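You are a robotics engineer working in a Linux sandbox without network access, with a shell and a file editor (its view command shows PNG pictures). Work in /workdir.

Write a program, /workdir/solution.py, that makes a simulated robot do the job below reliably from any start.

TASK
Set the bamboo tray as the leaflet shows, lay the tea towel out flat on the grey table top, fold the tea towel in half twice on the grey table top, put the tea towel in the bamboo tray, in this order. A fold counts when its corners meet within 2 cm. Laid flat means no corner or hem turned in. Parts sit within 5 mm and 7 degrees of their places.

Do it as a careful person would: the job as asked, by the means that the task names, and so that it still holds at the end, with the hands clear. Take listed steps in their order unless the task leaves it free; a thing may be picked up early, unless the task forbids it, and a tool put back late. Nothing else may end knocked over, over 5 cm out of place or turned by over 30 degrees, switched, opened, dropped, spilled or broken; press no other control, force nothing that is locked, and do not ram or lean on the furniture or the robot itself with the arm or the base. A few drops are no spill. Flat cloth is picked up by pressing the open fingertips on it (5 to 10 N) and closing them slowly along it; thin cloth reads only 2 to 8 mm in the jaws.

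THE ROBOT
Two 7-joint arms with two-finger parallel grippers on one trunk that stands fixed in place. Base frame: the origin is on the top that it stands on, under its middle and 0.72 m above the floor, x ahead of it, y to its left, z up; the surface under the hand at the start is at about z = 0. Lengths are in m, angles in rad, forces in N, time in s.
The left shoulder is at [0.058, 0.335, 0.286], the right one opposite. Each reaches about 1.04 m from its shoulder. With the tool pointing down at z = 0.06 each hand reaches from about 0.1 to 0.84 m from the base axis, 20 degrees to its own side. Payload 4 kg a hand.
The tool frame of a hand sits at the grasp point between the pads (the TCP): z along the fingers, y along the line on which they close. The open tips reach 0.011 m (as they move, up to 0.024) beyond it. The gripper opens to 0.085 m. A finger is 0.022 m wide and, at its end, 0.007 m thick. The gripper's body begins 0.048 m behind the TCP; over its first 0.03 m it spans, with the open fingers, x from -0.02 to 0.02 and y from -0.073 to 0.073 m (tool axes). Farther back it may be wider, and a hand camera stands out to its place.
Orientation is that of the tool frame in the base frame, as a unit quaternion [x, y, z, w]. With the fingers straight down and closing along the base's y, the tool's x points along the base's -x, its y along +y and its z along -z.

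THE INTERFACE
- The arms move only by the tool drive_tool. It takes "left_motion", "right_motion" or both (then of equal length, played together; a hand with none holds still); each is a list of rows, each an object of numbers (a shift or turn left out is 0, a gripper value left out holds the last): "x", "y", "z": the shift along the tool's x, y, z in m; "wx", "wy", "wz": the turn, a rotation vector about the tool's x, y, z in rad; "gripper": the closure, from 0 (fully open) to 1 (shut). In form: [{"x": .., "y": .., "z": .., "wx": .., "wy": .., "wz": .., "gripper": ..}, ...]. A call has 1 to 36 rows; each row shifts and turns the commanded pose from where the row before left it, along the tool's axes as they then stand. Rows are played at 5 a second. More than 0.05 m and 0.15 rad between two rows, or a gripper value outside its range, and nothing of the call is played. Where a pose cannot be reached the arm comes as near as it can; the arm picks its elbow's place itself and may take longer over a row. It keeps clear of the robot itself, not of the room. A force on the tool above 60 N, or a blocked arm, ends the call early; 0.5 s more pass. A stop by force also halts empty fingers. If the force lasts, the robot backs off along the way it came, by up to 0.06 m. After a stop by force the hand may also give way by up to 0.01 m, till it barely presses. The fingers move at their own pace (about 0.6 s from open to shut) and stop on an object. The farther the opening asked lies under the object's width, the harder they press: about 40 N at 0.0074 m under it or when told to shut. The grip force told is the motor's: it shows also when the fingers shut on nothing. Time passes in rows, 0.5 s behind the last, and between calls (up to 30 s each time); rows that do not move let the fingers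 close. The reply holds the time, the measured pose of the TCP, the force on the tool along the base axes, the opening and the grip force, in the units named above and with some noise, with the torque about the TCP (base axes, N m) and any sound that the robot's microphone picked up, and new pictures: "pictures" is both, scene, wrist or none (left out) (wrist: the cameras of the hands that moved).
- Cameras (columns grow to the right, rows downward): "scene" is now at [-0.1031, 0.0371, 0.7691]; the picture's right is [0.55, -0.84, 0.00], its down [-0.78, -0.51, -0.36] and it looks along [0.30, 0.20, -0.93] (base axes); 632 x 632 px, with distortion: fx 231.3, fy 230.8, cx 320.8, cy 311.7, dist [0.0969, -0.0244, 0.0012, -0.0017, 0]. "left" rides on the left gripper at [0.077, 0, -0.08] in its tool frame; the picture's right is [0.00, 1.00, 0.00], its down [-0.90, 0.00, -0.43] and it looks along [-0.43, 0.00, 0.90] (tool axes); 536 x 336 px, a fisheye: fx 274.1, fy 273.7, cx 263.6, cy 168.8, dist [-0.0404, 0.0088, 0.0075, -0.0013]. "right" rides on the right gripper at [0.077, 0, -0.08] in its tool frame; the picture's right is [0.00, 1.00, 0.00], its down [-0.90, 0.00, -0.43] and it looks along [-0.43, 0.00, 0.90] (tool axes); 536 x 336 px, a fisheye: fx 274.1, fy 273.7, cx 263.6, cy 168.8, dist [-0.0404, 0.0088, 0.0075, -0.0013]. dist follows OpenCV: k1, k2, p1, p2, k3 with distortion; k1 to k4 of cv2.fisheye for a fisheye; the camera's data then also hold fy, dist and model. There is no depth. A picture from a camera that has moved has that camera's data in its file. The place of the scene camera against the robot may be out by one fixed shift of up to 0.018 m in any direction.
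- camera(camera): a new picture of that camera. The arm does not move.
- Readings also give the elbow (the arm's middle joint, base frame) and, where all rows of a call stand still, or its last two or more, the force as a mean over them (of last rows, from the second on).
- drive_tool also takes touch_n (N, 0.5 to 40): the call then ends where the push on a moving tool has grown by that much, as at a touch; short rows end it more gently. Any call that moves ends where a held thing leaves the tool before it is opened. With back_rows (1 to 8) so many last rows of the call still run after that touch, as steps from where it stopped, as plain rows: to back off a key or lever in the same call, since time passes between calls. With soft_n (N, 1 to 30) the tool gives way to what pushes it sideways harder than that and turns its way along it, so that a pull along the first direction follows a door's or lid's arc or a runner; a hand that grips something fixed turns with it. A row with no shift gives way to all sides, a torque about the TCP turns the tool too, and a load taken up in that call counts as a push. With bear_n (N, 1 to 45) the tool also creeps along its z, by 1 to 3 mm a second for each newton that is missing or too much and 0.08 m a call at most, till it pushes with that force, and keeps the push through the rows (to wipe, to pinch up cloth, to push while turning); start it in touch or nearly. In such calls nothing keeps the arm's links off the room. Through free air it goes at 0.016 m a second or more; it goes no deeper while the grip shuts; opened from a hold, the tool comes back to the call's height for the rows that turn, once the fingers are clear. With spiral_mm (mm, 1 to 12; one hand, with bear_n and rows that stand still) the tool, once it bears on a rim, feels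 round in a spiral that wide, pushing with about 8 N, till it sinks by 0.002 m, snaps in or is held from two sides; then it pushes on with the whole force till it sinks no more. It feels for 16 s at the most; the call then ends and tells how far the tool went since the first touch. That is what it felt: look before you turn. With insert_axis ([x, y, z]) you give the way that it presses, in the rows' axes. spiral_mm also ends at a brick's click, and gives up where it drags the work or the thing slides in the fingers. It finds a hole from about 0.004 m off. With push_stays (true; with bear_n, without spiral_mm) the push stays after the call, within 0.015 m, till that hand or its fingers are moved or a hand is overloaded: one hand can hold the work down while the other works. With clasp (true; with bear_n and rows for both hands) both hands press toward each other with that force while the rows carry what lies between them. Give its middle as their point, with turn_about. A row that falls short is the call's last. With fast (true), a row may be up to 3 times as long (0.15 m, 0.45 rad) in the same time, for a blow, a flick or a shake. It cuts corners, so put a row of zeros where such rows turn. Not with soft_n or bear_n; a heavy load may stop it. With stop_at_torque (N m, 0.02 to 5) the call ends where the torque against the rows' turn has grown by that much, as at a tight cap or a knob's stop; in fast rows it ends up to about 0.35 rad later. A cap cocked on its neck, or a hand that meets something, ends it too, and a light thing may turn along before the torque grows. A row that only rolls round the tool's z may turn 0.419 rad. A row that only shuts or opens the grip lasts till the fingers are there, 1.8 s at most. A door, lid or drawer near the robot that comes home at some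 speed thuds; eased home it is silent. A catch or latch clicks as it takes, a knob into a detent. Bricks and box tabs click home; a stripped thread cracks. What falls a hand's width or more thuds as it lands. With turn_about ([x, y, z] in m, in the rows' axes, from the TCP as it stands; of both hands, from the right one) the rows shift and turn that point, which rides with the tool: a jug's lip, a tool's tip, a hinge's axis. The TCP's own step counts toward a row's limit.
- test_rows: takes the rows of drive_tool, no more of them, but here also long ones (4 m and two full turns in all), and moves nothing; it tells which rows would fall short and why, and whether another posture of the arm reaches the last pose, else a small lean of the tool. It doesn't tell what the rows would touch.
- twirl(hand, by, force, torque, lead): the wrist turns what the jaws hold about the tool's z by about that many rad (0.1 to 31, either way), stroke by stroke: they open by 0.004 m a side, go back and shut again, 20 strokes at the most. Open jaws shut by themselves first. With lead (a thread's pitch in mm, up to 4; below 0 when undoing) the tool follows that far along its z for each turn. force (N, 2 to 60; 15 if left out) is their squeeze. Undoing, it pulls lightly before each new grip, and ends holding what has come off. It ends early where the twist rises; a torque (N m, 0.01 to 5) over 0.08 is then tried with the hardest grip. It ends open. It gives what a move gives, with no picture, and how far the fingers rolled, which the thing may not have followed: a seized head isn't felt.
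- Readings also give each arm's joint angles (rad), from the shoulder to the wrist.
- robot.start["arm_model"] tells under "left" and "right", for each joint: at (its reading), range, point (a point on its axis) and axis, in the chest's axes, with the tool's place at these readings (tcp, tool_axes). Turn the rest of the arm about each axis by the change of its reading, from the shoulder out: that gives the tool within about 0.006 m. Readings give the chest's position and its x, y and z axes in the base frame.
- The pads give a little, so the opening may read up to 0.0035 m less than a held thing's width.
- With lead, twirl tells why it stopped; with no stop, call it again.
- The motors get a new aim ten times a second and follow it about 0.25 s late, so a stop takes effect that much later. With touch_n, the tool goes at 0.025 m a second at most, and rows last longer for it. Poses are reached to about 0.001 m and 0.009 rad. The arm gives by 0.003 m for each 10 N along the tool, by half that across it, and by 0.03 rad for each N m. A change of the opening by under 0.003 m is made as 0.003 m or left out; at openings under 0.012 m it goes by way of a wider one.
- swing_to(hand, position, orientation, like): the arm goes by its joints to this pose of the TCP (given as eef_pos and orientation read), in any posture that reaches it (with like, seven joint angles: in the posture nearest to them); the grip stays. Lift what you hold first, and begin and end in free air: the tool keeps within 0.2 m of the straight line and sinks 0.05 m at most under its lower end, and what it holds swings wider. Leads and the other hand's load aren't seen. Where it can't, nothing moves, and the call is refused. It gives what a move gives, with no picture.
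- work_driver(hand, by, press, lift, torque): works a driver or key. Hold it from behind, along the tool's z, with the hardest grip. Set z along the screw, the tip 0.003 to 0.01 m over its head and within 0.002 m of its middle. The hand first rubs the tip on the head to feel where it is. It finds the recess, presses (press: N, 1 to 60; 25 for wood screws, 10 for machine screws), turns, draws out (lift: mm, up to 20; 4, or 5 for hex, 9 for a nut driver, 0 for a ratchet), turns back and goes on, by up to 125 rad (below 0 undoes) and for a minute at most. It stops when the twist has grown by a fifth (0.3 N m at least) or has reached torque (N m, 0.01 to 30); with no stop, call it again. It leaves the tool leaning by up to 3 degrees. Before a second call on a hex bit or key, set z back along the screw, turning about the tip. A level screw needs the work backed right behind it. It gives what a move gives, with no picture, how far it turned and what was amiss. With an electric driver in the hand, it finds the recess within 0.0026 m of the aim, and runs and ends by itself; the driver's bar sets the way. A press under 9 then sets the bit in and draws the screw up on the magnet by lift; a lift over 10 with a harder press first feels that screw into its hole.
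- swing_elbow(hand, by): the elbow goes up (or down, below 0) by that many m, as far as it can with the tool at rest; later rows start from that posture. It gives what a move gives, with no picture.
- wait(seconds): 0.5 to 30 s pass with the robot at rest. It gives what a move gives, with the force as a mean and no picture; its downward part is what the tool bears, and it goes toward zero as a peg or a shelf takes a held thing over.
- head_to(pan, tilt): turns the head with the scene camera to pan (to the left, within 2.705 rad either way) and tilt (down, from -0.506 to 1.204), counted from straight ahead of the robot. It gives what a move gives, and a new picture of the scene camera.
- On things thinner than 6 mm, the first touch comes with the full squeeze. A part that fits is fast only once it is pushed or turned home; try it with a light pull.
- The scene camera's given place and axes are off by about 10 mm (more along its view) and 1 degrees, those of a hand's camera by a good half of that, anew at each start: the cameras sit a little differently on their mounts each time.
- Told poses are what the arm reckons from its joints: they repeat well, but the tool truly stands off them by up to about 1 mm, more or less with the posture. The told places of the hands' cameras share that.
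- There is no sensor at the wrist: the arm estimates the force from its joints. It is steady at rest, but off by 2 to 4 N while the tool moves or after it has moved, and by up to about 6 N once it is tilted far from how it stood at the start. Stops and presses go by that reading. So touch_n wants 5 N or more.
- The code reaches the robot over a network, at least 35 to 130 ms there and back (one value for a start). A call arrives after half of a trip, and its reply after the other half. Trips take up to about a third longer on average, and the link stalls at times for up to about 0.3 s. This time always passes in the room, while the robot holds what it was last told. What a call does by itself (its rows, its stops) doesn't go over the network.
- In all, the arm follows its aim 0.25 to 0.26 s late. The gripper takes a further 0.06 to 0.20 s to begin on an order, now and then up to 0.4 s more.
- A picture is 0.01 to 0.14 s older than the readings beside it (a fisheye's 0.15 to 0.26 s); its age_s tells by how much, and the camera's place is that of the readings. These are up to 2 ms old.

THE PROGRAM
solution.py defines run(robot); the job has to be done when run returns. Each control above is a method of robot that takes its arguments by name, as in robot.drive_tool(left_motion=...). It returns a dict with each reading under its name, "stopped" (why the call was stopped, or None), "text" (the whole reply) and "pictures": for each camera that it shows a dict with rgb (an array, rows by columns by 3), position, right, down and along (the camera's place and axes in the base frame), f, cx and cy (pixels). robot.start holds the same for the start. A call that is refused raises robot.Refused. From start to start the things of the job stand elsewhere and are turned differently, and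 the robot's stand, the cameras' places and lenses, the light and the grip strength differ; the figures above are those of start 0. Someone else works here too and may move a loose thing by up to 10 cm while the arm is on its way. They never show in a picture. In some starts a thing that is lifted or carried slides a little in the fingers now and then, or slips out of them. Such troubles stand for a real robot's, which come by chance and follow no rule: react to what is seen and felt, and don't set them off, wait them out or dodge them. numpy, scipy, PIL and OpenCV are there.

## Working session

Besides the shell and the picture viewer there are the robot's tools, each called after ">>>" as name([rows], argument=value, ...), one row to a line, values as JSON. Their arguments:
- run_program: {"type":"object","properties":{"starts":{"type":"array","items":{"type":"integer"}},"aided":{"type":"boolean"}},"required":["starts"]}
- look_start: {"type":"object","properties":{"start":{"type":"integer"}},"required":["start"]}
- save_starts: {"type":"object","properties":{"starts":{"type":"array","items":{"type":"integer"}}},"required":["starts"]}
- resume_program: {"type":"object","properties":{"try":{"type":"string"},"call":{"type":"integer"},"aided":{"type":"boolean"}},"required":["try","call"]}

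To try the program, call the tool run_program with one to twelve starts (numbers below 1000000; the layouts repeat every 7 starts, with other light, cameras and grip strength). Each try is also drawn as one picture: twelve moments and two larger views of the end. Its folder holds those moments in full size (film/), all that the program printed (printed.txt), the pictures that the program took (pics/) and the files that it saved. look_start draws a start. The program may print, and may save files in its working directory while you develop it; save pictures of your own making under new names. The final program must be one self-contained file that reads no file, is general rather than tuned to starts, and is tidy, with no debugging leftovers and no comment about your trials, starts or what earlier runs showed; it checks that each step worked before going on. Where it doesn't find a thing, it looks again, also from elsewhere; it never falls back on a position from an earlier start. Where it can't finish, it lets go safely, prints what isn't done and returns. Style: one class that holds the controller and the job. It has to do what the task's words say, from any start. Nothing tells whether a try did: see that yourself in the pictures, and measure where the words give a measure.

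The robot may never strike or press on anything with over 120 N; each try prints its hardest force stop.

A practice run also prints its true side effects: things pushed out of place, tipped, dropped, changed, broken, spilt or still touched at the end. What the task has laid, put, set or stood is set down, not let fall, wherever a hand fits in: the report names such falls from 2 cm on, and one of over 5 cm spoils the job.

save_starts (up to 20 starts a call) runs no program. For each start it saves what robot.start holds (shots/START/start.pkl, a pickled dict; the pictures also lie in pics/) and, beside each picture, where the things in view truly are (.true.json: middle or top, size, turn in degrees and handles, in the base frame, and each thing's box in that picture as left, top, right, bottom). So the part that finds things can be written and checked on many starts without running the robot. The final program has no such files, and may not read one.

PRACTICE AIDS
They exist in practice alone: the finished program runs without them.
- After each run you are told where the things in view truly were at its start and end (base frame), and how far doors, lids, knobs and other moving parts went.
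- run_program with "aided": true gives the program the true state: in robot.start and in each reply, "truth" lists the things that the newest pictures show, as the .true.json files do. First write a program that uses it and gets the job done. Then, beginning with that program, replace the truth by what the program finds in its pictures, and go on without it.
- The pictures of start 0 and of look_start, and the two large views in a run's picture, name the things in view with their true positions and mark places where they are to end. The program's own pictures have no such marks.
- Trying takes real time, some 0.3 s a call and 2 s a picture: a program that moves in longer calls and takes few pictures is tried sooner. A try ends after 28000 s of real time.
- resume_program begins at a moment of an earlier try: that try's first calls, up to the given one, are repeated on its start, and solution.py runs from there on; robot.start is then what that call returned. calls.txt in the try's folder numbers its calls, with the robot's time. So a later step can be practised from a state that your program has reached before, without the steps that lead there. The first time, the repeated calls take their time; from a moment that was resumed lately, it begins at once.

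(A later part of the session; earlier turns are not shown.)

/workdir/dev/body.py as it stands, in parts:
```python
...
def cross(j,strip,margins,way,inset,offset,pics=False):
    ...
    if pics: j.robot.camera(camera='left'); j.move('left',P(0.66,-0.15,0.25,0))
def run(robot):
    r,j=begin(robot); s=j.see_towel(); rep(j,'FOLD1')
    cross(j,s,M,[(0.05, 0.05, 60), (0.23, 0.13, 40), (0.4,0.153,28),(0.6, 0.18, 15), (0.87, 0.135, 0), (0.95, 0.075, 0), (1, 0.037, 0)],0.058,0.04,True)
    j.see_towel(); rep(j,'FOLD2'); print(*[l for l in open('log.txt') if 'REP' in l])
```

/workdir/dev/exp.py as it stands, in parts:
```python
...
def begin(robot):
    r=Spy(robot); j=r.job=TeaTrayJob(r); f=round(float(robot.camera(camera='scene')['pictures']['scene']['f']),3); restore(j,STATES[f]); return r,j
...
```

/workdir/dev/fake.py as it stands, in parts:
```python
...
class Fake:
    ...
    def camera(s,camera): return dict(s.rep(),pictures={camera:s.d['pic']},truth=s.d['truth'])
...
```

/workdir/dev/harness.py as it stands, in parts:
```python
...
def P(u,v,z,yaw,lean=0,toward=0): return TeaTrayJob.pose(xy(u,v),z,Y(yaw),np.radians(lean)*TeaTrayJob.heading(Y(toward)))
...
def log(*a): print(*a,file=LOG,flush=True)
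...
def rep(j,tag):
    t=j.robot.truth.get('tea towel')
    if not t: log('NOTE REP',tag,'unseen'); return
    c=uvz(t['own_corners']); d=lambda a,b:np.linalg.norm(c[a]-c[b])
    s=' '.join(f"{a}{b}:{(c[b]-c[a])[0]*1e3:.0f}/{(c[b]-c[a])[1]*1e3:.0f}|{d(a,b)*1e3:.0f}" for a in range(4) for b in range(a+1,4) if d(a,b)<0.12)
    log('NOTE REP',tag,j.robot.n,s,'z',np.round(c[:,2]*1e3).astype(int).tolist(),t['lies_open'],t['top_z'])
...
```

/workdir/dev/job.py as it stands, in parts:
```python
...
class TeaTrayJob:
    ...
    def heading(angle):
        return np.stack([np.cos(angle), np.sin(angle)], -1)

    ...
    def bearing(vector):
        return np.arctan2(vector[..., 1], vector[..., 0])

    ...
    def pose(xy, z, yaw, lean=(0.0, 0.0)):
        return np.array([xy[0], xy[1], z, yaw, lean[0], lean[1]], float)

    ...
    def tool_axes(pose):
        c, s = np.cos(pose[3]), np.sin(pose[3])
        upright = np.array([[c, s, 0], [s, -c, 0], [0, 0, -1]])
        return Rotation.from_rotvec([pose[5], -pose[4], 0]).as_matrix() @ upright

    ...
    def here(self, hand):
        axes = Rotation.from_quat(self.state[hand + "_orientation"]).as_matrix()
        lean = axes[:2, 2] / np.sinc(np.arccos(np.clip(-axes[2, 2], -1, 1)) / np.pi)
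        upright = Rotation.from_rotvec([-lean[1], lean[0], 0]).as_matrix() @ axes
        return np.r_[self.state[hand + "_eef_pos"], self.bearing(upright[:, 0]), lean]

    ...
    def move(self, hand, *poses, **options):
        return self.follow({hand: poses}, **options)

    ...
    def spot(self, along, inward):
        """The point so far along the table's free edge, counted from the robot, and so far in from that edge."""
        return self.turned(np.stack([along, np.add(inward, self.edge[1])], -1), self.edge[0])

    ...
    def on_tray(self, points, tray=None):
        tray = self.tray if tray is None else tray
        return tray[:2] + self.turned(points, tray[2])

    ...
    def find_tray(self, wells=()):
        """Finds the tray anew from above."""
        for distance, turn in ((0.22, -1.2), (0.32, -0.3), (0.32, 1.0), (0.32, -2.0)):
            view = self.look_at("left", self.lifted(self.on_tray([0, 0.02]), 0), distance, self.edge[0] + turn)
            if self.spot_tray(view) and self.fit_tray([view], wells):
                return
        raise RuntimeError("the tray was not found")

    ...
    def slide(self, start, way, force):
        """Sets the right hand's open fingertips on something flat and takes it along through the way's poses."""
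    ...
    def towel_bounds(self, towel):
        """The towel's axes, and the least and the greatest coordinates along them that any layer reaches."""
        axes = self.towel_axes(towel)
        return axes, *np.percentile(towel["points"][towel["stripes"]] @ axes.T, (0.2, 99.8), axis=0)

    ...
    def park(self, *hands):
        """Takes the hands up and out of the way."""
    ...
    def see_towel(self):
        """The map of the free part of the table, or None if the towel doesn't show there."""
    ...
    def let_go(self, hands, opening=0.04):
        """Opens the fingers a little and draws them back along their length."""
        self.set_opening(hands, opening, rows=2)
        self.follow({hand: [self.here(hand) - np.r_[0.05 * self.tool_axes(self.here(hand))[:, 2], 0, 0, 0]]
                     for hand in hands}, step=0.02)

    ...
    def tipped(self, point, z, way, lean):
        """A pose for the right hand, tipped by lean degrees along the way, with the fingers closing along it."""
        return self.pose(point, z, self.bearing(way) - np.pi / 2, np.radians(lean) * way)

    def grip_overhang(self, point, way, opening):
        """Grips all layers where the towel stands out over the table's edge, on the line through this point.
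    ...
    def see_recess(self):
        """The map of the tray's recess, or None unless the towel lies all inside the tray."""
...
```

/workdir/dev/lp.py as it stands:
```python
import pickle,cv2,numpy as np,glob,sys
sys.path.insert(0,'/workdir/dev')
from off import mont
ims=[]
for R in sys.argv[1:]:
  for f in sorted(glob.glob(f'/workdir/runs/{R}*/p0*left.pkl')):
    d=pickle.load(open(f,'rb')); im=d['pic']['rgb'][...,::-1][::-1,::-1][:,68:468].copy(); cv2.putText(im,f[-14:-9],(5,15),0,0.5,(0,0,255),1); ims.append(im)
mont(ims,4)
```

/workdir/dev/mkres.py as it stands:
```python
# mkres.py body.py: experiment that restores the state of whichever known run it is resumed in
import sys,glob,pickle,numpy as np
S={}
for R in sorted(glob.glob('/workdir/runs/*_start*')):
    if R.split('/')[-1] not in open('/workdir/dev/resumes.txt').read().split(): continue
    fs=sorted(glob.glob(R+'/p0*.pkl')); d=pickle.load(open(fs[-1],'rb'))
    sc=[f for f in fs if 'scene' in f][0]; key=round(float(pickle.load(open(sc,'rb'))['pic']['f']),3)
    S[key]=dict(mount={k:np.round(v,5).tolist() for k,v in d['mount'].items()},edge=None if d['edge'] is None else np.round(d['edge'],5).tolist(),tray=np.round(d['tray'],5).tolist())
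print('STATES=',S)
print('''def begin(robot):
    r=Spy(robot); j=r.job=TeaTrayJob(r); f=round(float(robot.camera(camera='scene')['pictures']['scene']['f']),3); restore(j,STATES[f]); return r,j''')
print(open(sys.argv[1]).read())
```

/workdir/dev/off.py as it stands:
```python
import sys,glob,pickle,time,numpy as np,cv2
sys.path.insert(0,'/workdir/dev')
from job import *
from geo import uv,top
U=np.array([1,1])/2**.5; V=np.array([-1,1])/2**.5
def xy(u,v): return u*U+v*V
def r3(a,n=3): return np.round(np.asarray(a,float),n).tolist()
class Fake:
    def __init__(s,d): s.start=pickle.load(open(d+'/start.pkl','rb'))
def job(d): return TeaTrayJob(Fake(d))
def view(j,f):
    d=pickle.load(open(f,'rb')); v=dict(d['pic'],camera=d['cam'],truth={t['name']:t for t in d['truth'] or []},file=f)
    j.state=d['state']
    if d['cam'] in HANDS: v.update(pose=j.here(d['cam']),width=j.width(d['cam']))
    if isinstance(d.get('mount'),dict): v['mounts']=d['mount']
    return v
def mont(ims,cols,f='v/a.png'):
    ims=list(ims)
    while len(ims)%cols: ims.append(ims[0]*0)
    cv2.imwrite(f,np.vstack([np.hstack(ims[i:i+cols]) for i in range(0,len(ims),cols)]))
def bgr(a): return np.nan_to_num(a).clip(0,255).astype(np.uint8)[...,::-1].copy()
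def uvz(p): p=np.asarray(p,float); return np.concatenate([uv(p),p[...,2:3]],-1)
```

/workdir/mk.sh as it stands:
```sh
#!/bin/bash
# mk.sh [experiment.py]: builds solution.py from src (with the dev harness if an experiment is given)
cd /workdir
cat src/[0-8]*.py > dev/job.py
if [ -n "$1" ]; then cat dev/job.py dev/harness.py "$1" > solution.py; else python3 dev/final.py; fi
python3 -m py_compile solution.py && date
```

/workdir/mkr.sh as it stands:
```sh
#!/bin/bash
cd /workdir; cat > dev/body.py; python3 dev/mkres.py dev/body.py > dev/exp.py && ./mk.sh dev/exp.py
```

View /workdir/v/a.png

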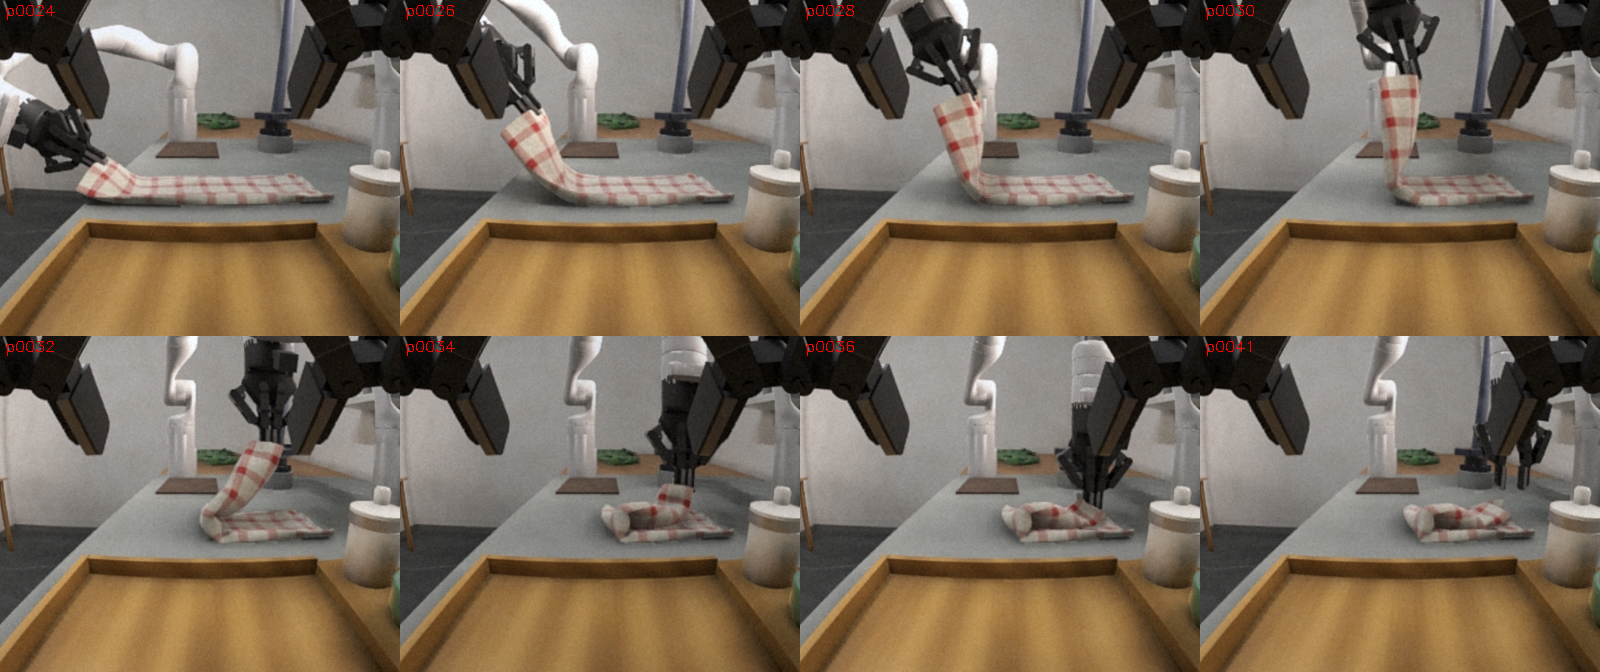

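```bash
cd /workdir && python3 - <<'EOF'
s=open('dev/body.py').read()
s=s[:s.index('def run(robot)')]
open('dev/cross.py','w').write(s)
EOF
cat > dev/xr.sh <<'EOF'
#!/bin/bash
# xr.sh 'way' inset offset pics
cd /workdir; (cat dev/cross.py; cat <<EOT
def run(robot):
    r,j=begin(robot); s=j.see_towel(); rep(j,'FOLD1')
    cross(j,s,M,$1,$2,$3,$4)
    j.see_towel(); rep(j,'FOLD2'); print(*[l for l in open('log.txt') if 'REP' in l])
EOT
) > /tmp/b.py; ./mkr.sh < /tmp/b.py
EOF
chmod +x dev/xr.sh; dev/xr.sh '[(0.05,0.04,55),(0.22,0.08,15),(0.42,0.125,-10),(0.64,0.165,-15),(0.87,0.125,-15),(0.96,0.07,-10),(1,0.037,0)]' 0.058 0.04 True
```

```text
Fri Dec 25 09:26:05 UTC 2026
```

>>> resume_program(try="058_start103", call=294, aided=true)

```text
start 103: the program ran to its end; ended at 631 s after 48 calls; force stops 0; side effects: none; picture: runs/060_start103/film.png
truly, at the start (base frame, m): brewing cup middle [0.388, 0.118, 0.037], turned 35.0 degrees; steel infuser middle [0.258, 0.025, 0.032], turned 35.0 degrees; china lid middle [0.379, 0.01, 0.021], turned 35.0 degrees; tasting bowl middle [0.306, -0.042, 0.027], turned 35.0 degrees; sample jar middle [0.446, 0.054, 0.032], turned 35.0 degrees; sand timer middle [0.32, 0.075, 0.042], turned 35.0 degrees; tea towel middle [0.588, 0.655, 0.017], its own corners [[0.648, 0.542, 0.001], [0.746, 0.611, 0.001], [0.558, 0.821, 0.001], [0.446, 0.727, 0.001]], 43% lying open; grey table top top [0.235, 0.289, 0.0], turned -135.0 degrees; bamboo tray top [0.589, 0.309, 0.006], turned 45.0 degrees; short parts board middle [0.346, 0.039, 0.003], turned 35.0 degrees; tasting leaflet middle [0.223, 0.575, 0.133], turned 53.0 degrees; bamboo tray middle [0.56, 0.338, 0.012], turned 45.0 degrees
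truly, at the end (base frame, m): brewing cup middle [0.413, 0.353, 0.037], turned 64.0 degrees; steel infuser middle [0.413, 0.351, 0.052], turned 84.0 degrees; china lid middle [0.413, 0.352, 0.086], turned 68.0 degrees; tasting bowl middle [0.469, 0.409, 0.027], turned 64.0 degrees; sample jar middle [0.517, 0.457, 0.032], turned 64.0 degrees; sand timer middle [0.555, 0.495, 0.042], turned 64.0 degrees; tea towel middle [0.321, 0.166, 0.006], its own corners [[0.221, 0.182, 0.012], [0.212, 0.18, 0.006], [0.211, 0.177, 0.005], [0.215, 0.188, 0.003]], 28% lying open; grey table top top [0.235, 0.289, 0.0], turned -135.0 degrees; bamboo tray top [0.589, 0.309, 0.006], turned 45.0 degrees; bamboo tray middle [0.56, 0.338, 0.012], turned 45.0 degrees; tasting leaflet middle [0.223, 0.575, 0.133], turned 53.0 degrees
NOTE REP FOLD1 4 01:-4/-1|13 23:11/7|13 z [5, 17, 3, 5] 0.52 0.017
 NOTE REP SLID 13 01:-4/-1|13 23:11/7|13 z [5, 17, 3, 5] 0.52 0.017
 NOTE REP FOLD2 47 01:-8/5|11 02:-11/4|13 03:0/8|12 12:-3/-1|3 13:8/4|9 23:11/5|12 z [12, 6, 5, 3] 0.28 0.031
```

```bash
cd /workdir; python3 dev/lp.py 060; grep -i "short\|stopped" runs/060*/log.txt | cut -c1-250
```

```text
6 drive_tool t577/11 {'touch_n': 5} r[0.3484, -0.2911, 0.0139] w0.0852 F[1.6, -1.5, 3.0] q[0.8, 0.9, 0.1, 1.5, -0.1, 0.8, -1.5] stopped in row 10 (right hand): the force on the tool changed by as much as was asked; the commanded pose now lies on the 
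17 drive_tool t595/29 {'touch_n': 7} r[0.3391, -0.3757, 0.0066] w0.0504 F[-2.6, -3.2, -0.5] q[-0.1, 1.8, -1.2, 0.6, 0.1, 1.8, 0.5] stopped in row 6 (right hand): the force on the tool changed by as much as was asked; the commanded pose now lies on th
```

View /workdir/v/a.png

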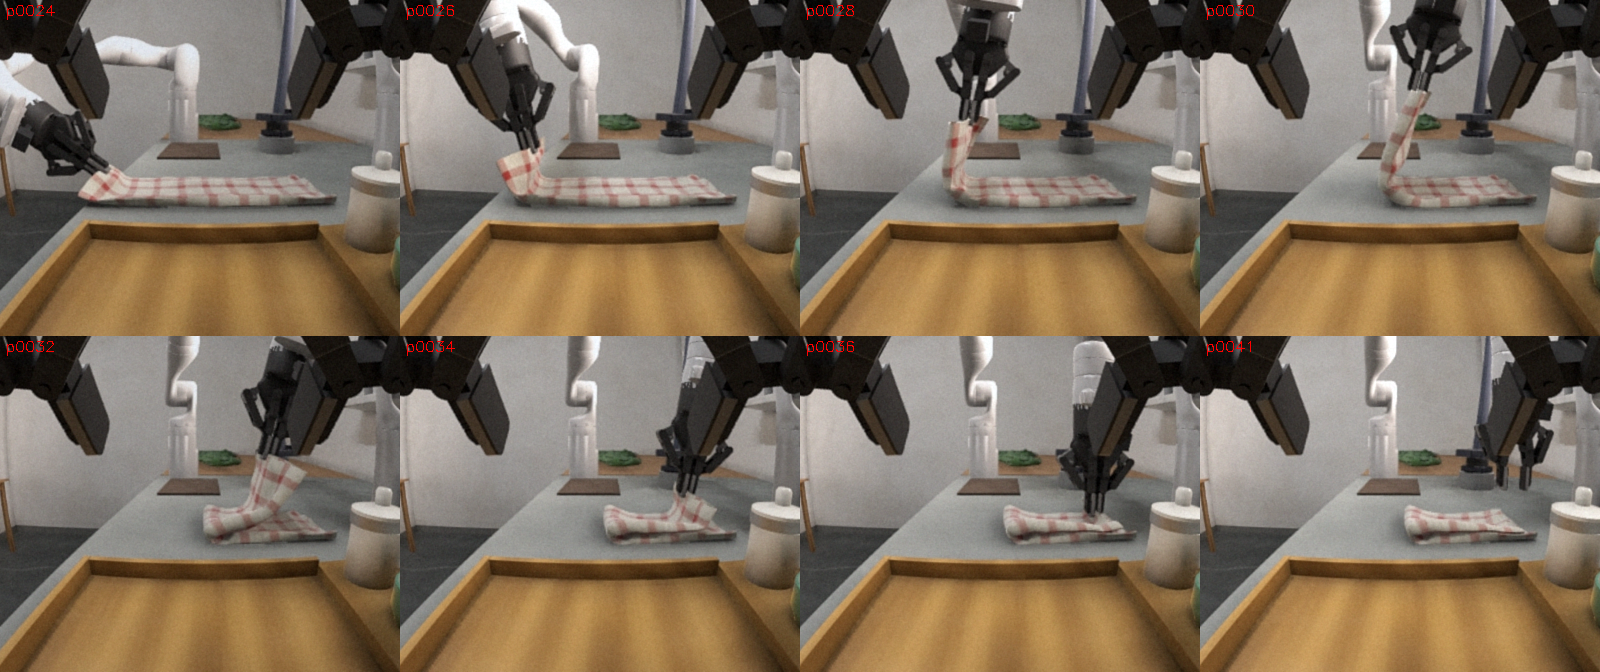

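```bash
cd /workdir && cat > dev/stowlab.py <<'EOF'
def rel(j,tag,way):
    j.robot.camera(camera='left'); t=j.robot.truth.get('tea towel')
    if t: c=np.array(t['own_corners']); h=j.here('right'); A=j.tool_axes(h); log('NOTE REP',tag,j.robot.n,'tool',np.round((c-h[:3])@A*1e3).astype(int).tolist())
def stow(j,packet,line,opening=0.06,inset=0.048):
    self=j; self.find_tray(); self.park("left")
    inward = self.heading(self.edge[0] + np.pi / 2)
    axes, low, high = self.towel_bounds(packet)
    half, middle = (high - low)[1] / 2, (low + high) / 2 @ axes
    goal = self.spot(0.27, half - 0.028)
    way = [self.pose(middle, 0, self.bearing(-axes[1])), self.pose((middle + goal) / 2, 0, self.edge[0])]
    way += [self.pose(goal + back * inward, 0, self.bearing(inward)) for back in (0.035, 0)]
    self.slide(way[0], way[1:], 4)
    packet = self.see_towel(); rep(j,'TURNED')
    (across, lengthwise), low, high = self.towel_bounds(packet)
    self.grip_overhang((high[0] - inset) * across + low[1] * lengthwise, lengthwise, opening)
    j.move('left',P(0.64,0.05,0.3,0),P(0.64,0.06,0.2,-60,50,-110),opening=0.085); rel(j,'GRIP',0)
    start = self.here("right")[:2]; way = self.heading(self.tray[2])
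    line = [self.tipped(self.on_tray(self.RECESS + [x, -0.015]), z, way, lean) for x, z, lean in line]
    halfway = self.heading(self.bearing(way + lengthwise))
    self.move("right", self.tipped(start + 0.015 * lengthwise, 0.08, lengthwise, 70), self.tipped(start + 0.085 * lengthwise, 0.19, lengthwise, 65)); rel(j,'UP',0)
    self.move('right',self.tipped(self.on_tray(self.RECESS - [0.185, 0.03]), 0.23, halfway, 65), line[0]); rel(j,'OVER',0)
    for p in line[1:]: self.move("right", p, step=0.02); rel(j,'LINE',0)
    self.let_go(["right"], 0.025); j.robot.camera(camera='left'); self.park('left'); self.see_recess(); rep(j,'STOWED')
EOF
(cat dev/cross.py dev/stowlab.py; cat <<'EOF'
def run(robot):
    r,j=begin(robot); s=j.see_towel(); rep(j,'FOLD1')
    cross(j,s,M,[(0.05,0.04,55),(0.22,0.08,18),(0.42,0.127,-3),(0.64,0.17,-8),(0.87,0.13,-8),(0.96,0.072,-5),(1,0.037,0)],0.058,0.039)
    p=j.see_towel(); rep(j,'FOLD2')
    stow(j,p,[(0.115, 0.23, 65), (0.105, 0.175, 65), (0.045, 0.16, 65), (-0.035, 0.105, 62), (-0.063, 0.07, 55),(-0.086, 0.04, 45)])
    print(*[l for l in open('log.txt') if 'REP' in l])
EOF
) > /tmp/b.py; ./mkr.sh < /tmp/b.py
```

```text
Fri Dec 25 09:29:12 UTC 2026
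```

>>> resume_program(try="058_start103", call=294, aided=true)

```text
start 103: the program ran to its end; ended at 691 s after 77 calls; force stops 0; side effects: none; picture: runs/061_start103/film.png
truly, at the start (base frame, m): brewing cup middle [0.388, 0.118, 0.037], turned 35.0 degrees; steel infuser middle [0.258, 0.025, 0.032], turned 35.0 degrees; china lid middle [0.379, 0.01, 0.021], turned 35.0 degrees; tasting bowl middle [0.306, -0.042, 0.027], turned 35.0 degrees; sample jar middle [0.446, 0.054, 0.032], turned 35.0 degrees; sand timer middle [0.32, 0.075, 0.042], turned 35.0 degrees; tea towel middle [0.588, 0.655, 0.017], its own corners [[0.648, 0.542, 0.001], [0.746, 0.611, 0.001], [0.558, 0.821, 0.001], [0.446, 0.727, 0.001]], 43% lying open; grey table top top [0.235, 0.289, 0.0], turned -135.0 degrees; bamboo tray top [0.589, 0.309, 0.006], turned 45.0 degrees; short parts board middle [0.346, 0.039, 0.003], turned 35.0 degrees; tasting leaflet middle [0.223, 0.575, 0.133], turned 53.0 degrees; bamboo tray middle [0.56, 0.338, 0.012], turned 45.0 degrees
truly, at the end (base frame, m): brewing cup middle [0.413, 0.353, 0.037], turned 64.0 degrees; steel infuser middle [0.413, 0.351, 0.052], turned 84.0 degrees; china lid middle [0.413, 0.352, 0.086], turned 68.0 degrees; tasting bowl middle [0.469, 0.409, 0.027], turned 64.0 degrees; sample jar middle [0.517, 0.457, 0.032], turned 64.0 degrees; sand timer middle [0.555, 0.495, 0.042], turned 64.0 degrees; tea towel middle [0.577, 0.309, 0.011], its own corners [[0.556, 0.21, 0.019], [0.549, 0.2, 0.009], [0.558, 0.202, 0.012], [0.548, 0.207, 0.007]], 28% lying open; grey table top top [0.235, 0.289, 0.0], turned -135.0 degrees; bamboo tray top [0.589, 0.309, 0.006], turned 45.0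 degrees; bamboo tray middle [0.56, 0.338, 0.012], turned 45.0 degrees; tasting leaflet middle [0.223, 0.575, 0.133], turned 53.0 degrees
NOTE REP FOLD1 4 01:-4/-1|13 23:11/7|13 z [5, 17, 3, 5] 0.52 0.017
 NOTE REP SLID 13 01:-4/-1|13 23:11/8|13 z [5, 17, 3, 5] 0.52 0.017
 NOTE REP FOLD2 30 01:-9/12|17 02:-14/3|15 03:-4/7|11 12:-5/-9|11 13:5/-5|7 23:10/4|11 z [10, 3, 5, 3] 0.27 0.027
 NOTE REP TURNED 44 01:7/-11|16 02:12/-4|14 03:1/-8|13 12:5/8|9 13:-6/4|8 23:-11/-4|13 z [7, -1, 1, -3] 0.27 0.025
 NOTE REP GRIP 54 tool [[28, -6, 3], [34, 0, -7], [37, -3, 2], [26, 2, -1]]
 NOTE REP UP 56 tool [[28, -5, 4], [33, -2, -7], [37, -4, 2], [26, 2, 0]]
 NOTE REP OVER 58 tool [[29, -5, 5], [34, -1, -6], [38, -3, 5], [27, 2, 0]]
 NOTE REP LINE 60 tool [[30, -5, 6], [35, -1, -6], [39, -3, 5], [28, 3, 1]]
 NOTE REP LINE 62 tool [[30, -5, 5], [35, 0, -6], [38, -2, 4], [28, 3, 0]]
 NOTE REP LINE 64 tool [[31, -5, 6], [34, 0, -5], [39, -2, 5], [27, 2, 1]]
 NOTE REP LINE 66 tool [[32, -5, 5], [34, -1, -6], [39, -1, 5], [28, 2, 1]]
 NOTE REP LINE 68 tool [[31, -6, 5], [36, -1, -6], [38, -3, 4], [28, 2, 0]]
 NOTE REP STOWED 76 01:-12/-2|16 02:-4/-7|11 03:-8/4|15 12:8/-5|10 13:4/6|7 23:-4/11|12 z [19, 9, 12, 7] 0.28 0.031
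```

```bash
cd /workdir; sed -i 's/\[::-1,::-1\]\[:,68:468\]/[:,68:468]/' dev/lp.py; python3 dev/lp.py 061
```

```text
(no output)
```

View /workdir/v/a.png

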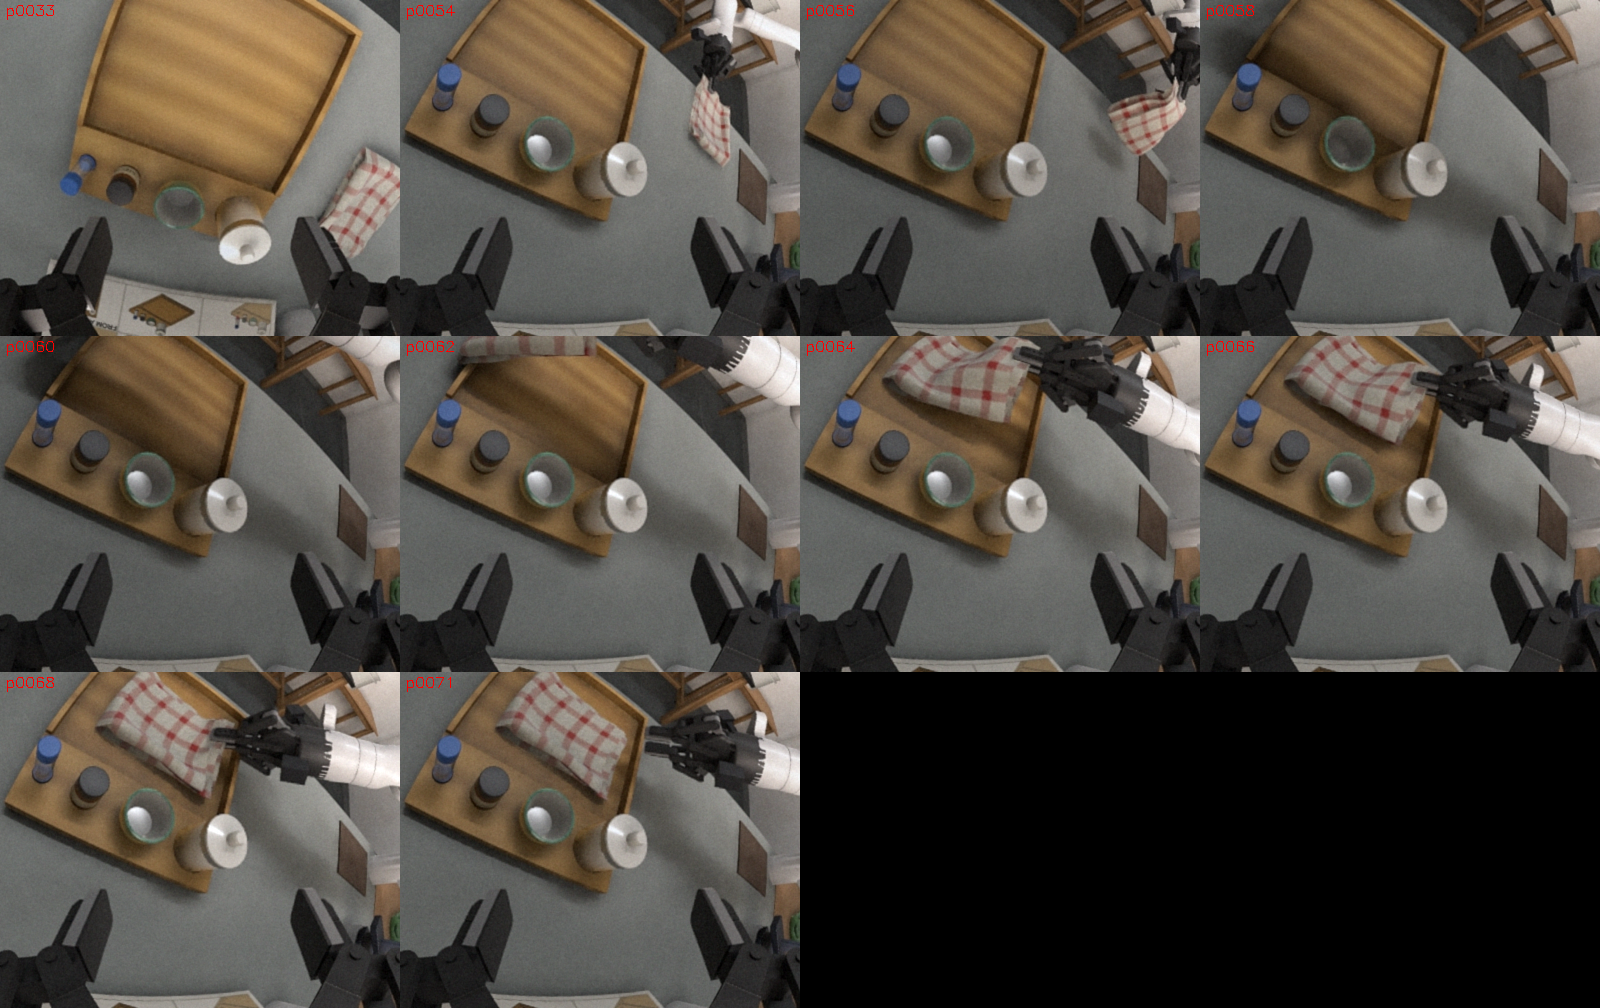

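```bash
cd /workdir && wc -l src/* && cat src/60_fold* src/80_job*
```

```text
   19 src/00_head.py
   45 src/05_init.py
  178 src/10_motion.py
  114 src/20_camera.py
   51 src/25_table.py
   89 src/30_tray.py
  265 src/35_rings.py
   35 src/40_board.py
  187 src/50_cloth.py
  286 src/55_spread.py
  157 src/60_fold.py
   83 src/80_job.py
    4 src/90_run.py
 1513 total

    # ------------------------------------------------------------------ folding the towel

    def fold_lengthwise(self, towel, margins):
        """Lifts the towel's long middle line with both hands till the halves hang together, and lays them down turned.

        Hanging skews the weave toward the corners with equal margins; the pinch is set askew to make up for that.
        """
        right, left = self.towel_corners(towel, margins).mean(1)
        middle, direction, span = (left + right) / 2, self.bearing(left - right), np.linalg.norm(left - right) - 0.06
        middle += 0.002 * self.heading(direction + np.pi / 2)
        skew = -0.38 * np.sign(np.prod(np.diff(margins)))
        if not self.pinch(self.pair(middle, 0.024, direction, span, skew), 0.055):
            return False
        self.follow_pairs(self.pair(middle, 0.19, direction, span, 0), step=0.02)
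        self.follow_pairs(self.pair(self.spot(0.26, 0.18), 0.19, self.edge[0] + np.pi / 4, span, 0), step=0.025)
        return self.sweep(self.spot(0.398, 0.19), self.edge[0] + np.pi / 2, span, 0, -1,
                          [(0.23, 0.19), (0.23, 0.158), (0.17, 0.135), (0.11, 0.11), (0.04, 0.065), (0, 0.034)])

    def tipped(self, point, z, way, lean):
        """A pose for the right hand, tipped by lean degrees along the way, with the fingers closing along it."""
        return self.pose(point, z, self.bearing(way) - np.pi / 2, np.radians(lean) * way)

    def grip_overhang(self, point, way, opening):
        """Grips all layers where the towel stands out over the table's edge, on the line through this point.

        The lower fingertip feels for the edge and stays close to it while the fingers shut, to scoop up what droops.
        """
        def at(tips, z, lean, width):
            reach = self.tip_reach(width) * np.sin(np.radians(lean)) - width / 2 * np.cos(np.radians(lean))
            return self.tipped(self.at_edge(point, way, tips - reach), z, way, lean)

        self.rise("right", 0.12)
        self.move("right", at(-0.09, 0.12, 45, opening), at(-0.05, 0.015, 78, opening), opening=opening)
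        z = max(0.0065, opening / 2 - 0.0195)
        self.move("right", at(-0.003, z, 78, opening), step=0.012)
        self.move("right", at(0.007, z, 78, opening), step=0.002, touch_n=7)
        felt = self.on_table(self.here("right"))[1] - self.on_table(at(0, z, 78, opening))[1]
        self.note('felt',felt)
        tips = min(felt, 0.0015) - 0.002
        self.move("right", at(tips, z, 78, opening))
        self.move("right", at(tips, 0.0065, 78, 0), step=0.0015, opening=0, gradually=True)
        self.set_opening(["right"], 0)
        if self.has_cloth("right"):
            self.move("right", self.raised(self.here("right"), 0.012))
            return True
        self.set_opening(["right"], opening)
        self.move("right", at(-0.05, 0.012, 78, opening), at(-0.09, 0.12, 45, opening))
        return False

    def at_edge(self, point, way, inward):
        """The point, moved along the way till it is so far in from the table's edge."""
        return point + way * (inward - self.on_table(point)[1]) / (way @ self.heading(self.edge[0] + np.pi / 2))

    def fold_crosswise(self, strip, margins):
        """Draws the strip's end a little over the table's edge, grips it there and takes it to the other end."""
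        overhang, inset = 0.02, 0.058
        for _ in range(3):
            across, lengthwise = self.towel_axes(strip)
            near, far = self.strip_corners(strip, margins)
            end, yaw = near + inset * across, self.bearing(-lengthwise)
            start, goal = (self.pose(place + 0.012 * across + 0.06 * lengthwise, 0, yaw)
                           for place in (end, self.at_edge(end, lengthwise, -overhang)))
            self.slide(start, [goal], 4)
            strip = self.see_towel()
            if strip is None or min(strip["lattice"].shape[:2]) < 3:
                return
            near, far = self.strip_corners(strip, margins)
            lengthwise = self.heading(self.bearing(far - near))
            across = self.turned(lengthwise, -np.pi / 2)
            end = near + inset * across
            self.note('cross',self.on_table(near),self.on_table(far),self.on_table(end))
            if abs(self.on_table(end)[1] + overhang) < 0.006 and self.grip_overhang(end, lengthwise, 0.05):
                break
        else:
            return
        start = self.here("right")[:2]
        goal = far + inset * across - (0.0455 + (start - near) @ lengthwise) * lengthwise
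        way = [(0.05, 0.05, 60), (0.23, 0.13, 40), (0.6, 0.18, 15), (0.87, 0.135, 0), (0.95, 0.075, 0), (1, 0.037, 0)]
        self.move("right", *(self.tipped(start + part * (goal - start), z, lengthwise, lean) for part, z, lean in way), step=0.02)
        self.comb_out(["right"], lengthwise)

    def strip_corners(self, strip, margins):
        """The open corners of the once folded towel, as if its near end didn't droop over the table's edge."""
        unseen = (max(self.LATTICE) - strip["lattice"].shape[1]) * self.PITCH
        return self.towel_corners(strip, margins + [[0, 0], [unseen, 0]])[0]

    def stow(self, packet):
        """Turns the packet's open end over the table's edge, grips it there and draws it into the tray's recess."""
        self.find_tray()
        self.park("left")
        inward = self.heading(self.edge[0] + np.pi / 2)
        axes, low, high = self.towel_bounds(packet)
        half, middle = (high - low)[1] / 2, (low + high) / 2 @ axes
        goal = self.spot(0.27, half - 0.028)
        way = [self.pose(middle, 0, self.bearing(-axes[1])), self.pose((middle + goal) / 2, 0, self.edge[0])]
        for _ in range(3):
            way += [self.pose(goal + back * inward, 0, self.bearing(inward)) for back in (0.035, 0)]
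            self.slide(way[0], way[1:], 4)
            packet = self.see_towel()
            if packet is None:
                return
            (across, lengthwise), low, high = self.towel_bounds(packet)
            self.note('stow',self.on_table(low[1]*lengthwise+high[0]*across),high-low)
            self.mark('TURNED')
            if self.grip_overhang((high[0] - 0.048) * across + low[1] * lengthwise, lengthwise, 0.06):
                break
            way = [self.pose((low + high)[0] / 2 * across + (high[1] - half) * lengthwise, 0, self.bearing(lengthwise))]
        else:
            return
        start = self.here("right")[:2]
        way = self.heading(self.tray[2])
        line = [(0.115, 0.23, 65), (0.105, 0.175, 65), (0.045, 0.16, 65), (-0.035, 0.105, 62), (-0.063, 0.07, 55),
                (-0.086, 0.04, 45)]
        line = [self.tipped(self.on_tray(self.RECESS + [x, -0.015]), z, way, lean) for x, z, lean in line]
        halfway = self.heading(self.bearing(way + lengthwise))
        if self.move("right", self.tipped(start + 0.015 * lengthwise, 0.08, lengthwise, 70),
                     self.tipped(start + 0.085 * lengthwise, 0.19, lengthwise, 65),
                     self.tipped(self.on_tray(self.RECESS - [0.185, 0.03]), 0.23, halfway, 65), line[0]):
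            self.move("right", *line[1:], step=0.02)
        self.let_go(["right"], 0.025)

    def see_recess(self):
        """The map of the tray's recess, or None unless the towel lies all inside the tray."""
        middle = self.on_tray(self.RECESS)
        self.rise("right", 0.2)
        self.move("right", self.viewpoint("right", self.lifted(middle, 0), 0.28, self.tray[2]), opening=0.085)
        towel = self.towel_map(self.look("right"), middle, 0.24, 0.012)
        if towel is None or not towel["stripes"].any():
            return None
        places = np.abs(self.turned(towel["points"][towel["stripes"]] - self.tray[:2], -self.tray[2]))
        self.note('recess',self.TRAY-np.percentile(places, 99.8, axis=0))
        return towel if np.all(np.percentile(places, 99.8, axis=0) < self.TRAY) else None

    def fold_and_stow(self, allowed):
        """Takes the towel through all its steps; False as soon as its layers miss each other by more than allowed."""
        for _ in range(4):
            towel = self.spread_towel()
            margins = self.margins(towel)
            self.mark('FLAT')
            if self.fold_lengthwise(towel, margins):
                break
        (near, far), (back, front) = margins
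        width, length = self.PITCH * np.sort(self.LATTICE)
        strip = self.see_towel()
        self.mark('FOLD1')
        if not self.is_folded(strip, (width / 2, length), {(0, 0): (front, near), (0, 1): (front, far)}, allowed):
            return False
        self.fold_crosswise(strip, np.array([[front, back], [near, far]]))
        packet = self.see_towel()
        self.mark('FOLD2')
        if not self.is_folded(packet, (width / 2, length / 2), {(0, 1): (back, near)}, allowed):
            return False
        self.stow(packet)
        packet = self.see_recess()
        self.mark('STOWED')
        return self.is_folded(packet, (length / 2, width / 2), {(0, 0): (near, back)}, allowed + 0.003)

    # ------------------------------------------------------------------ the job

    def survey(self):
        """Finds the table's edge and the tray, and calibrates both hand cameras on the tray."""
        view = self.look("scene")
        if not (self.spot_tray(view) and self.spot_edge(view)):
            raise RuntimeError("the tray or the table's edge was not found")
        self.move("left", self.raised(self.here("left"), 0.05), self.reachable("left", self.over(0.82, 0.36, 0.34)))
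        self.calibrate("right", [(-0.1, 0.02, 0.18, -1.6), (0.04, 0.12, 0.13, -0.8), (-0.09, 0.12, 0.13, 0),
                                 (0.02, 0.1, 0.13, 0.9), (-0.14, 0.18, 0.2, 1.7)])
        self.move("right", self.over(0.02, -0.08, 0.3, -45))
        self.calibrate("left", [(0.0, 0.0, 0.18, 1.7), (0.08, 0.11, 0.11, 1.0), (-0.02, 0.11, 0.11, 0),
                                (0.12, 0.04, 0.16, -1.2), (-0.06, 0.11, 0.11, -2.2), (-0.14, 0.08, 0.18, -3.0)])
        self.note('CAL',self.tray,self.mounts['left'],self.mounts['right'])

    def set_tray(self):
        self.search_parts("cup", self.spot(0.3, 0.14))
        for name in self.PARTS:
            self.set_part(name)

    def clear_table(self):
        """Measures the table's edge and slides the empty board out of the way."""
        self.move("left", self.raised(self.here("left"), 0.05), self.reachable("left", self.over(0.75, 0.33, 0.3)))
        views = [self.look_at("right", self.lifted(self.spot(along, 0.08), 0), 0.22, self.edge[0] + 1.5) for along in (0.2, 0.4)]
        if not self.fit_edge(views):
            raise RuntimeError("the table's edge could not be measured")
        self.board_home = self.board = self.find_board(self.spot(0.28, 0.14))
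        self.move_board(np.r_[self.spot(-0.01, 0.125), self.edge[0]])

    def put_board_back(self):
        if self.board_home is not None:
            self.rise("right", 0.2)
            self.board = self.find_board(self.board)
            self.move_board(self.board_home)

    def put_away_towel(self):
        """Spreads, folds and stows the towel; where a step has gone wrong, it begins anew."""
        for allowed in (0.014, 0.015, 0.016, 0.017, 0.018, 0.02):
            self.draw_out(self.search_towel())
            self.held = [self.here("left")[:2]]
            if self.fold_and_stow(allowed):
                return
        raise RuntimeError("the tea towel could not be folded neatly and stowed")

    def check_tray(self):
        """Makes sure that the parts still stand in their places."""
        self.park("right")
        self.rise("left", 0.2)
        self.find_tray()
        middle = self.lifted(self.on_tray(self.WELLS.mean(0)), 0.05)
        views = [self.look_at("left", middle, 0.2, self.tray[2] + turn) for turn in (-1.2, 0.3)]
        for name in ("lid", "bowl", "jar", "timer"):
            if self.part_near(views, name, self.seat_of(name)) is None:
                raise RuntimeError(f"the {name} no longer stands in its place")

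    def stand_down(self):
        """Sets down whatever the hands still hold, and takes them out of the way."""
        for hand in HANDS:
            if self.state[hand + "_grip_force"] > 10 and self.width(hand) > 0.0012:
                pose = self.here(hand)
                self.move(hand, self.pose(pose, 0.02, pose[3], pose[4:]), step=0.005, touch_n=6)
                self.let_go([hand], min(self.width(hand) + 0.03, 0.085))
        if self.edge is not None:
            self.park(*HANDS)

    def attempt(self, undone, *steps):
        """Takes these steps in turn; where one fails, it says what is left undone, and lets go."""
        try:
            for step in steps:
                step()
        except (RuntimeError, self.robot.Refused) as trouble:
            print(f"Not done: {undone} ({trouble}).")
            self.stand_down()
            return False
        return True

    def do_job(self):
        if self.attempt("the tray is not set, nor the tea towel folded and put in it", self.survey, self.set_tray):
            self.robot.towel = True
            self.attempt("the tea towel is not folded and in the tray", self.clear_table, self.put_away_towel)
            self.attempt("the parts board is not back in its place", self.put_board_back)
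            self.attempt("the tray is no longer set", self.check_tray, self.stand_down)
```

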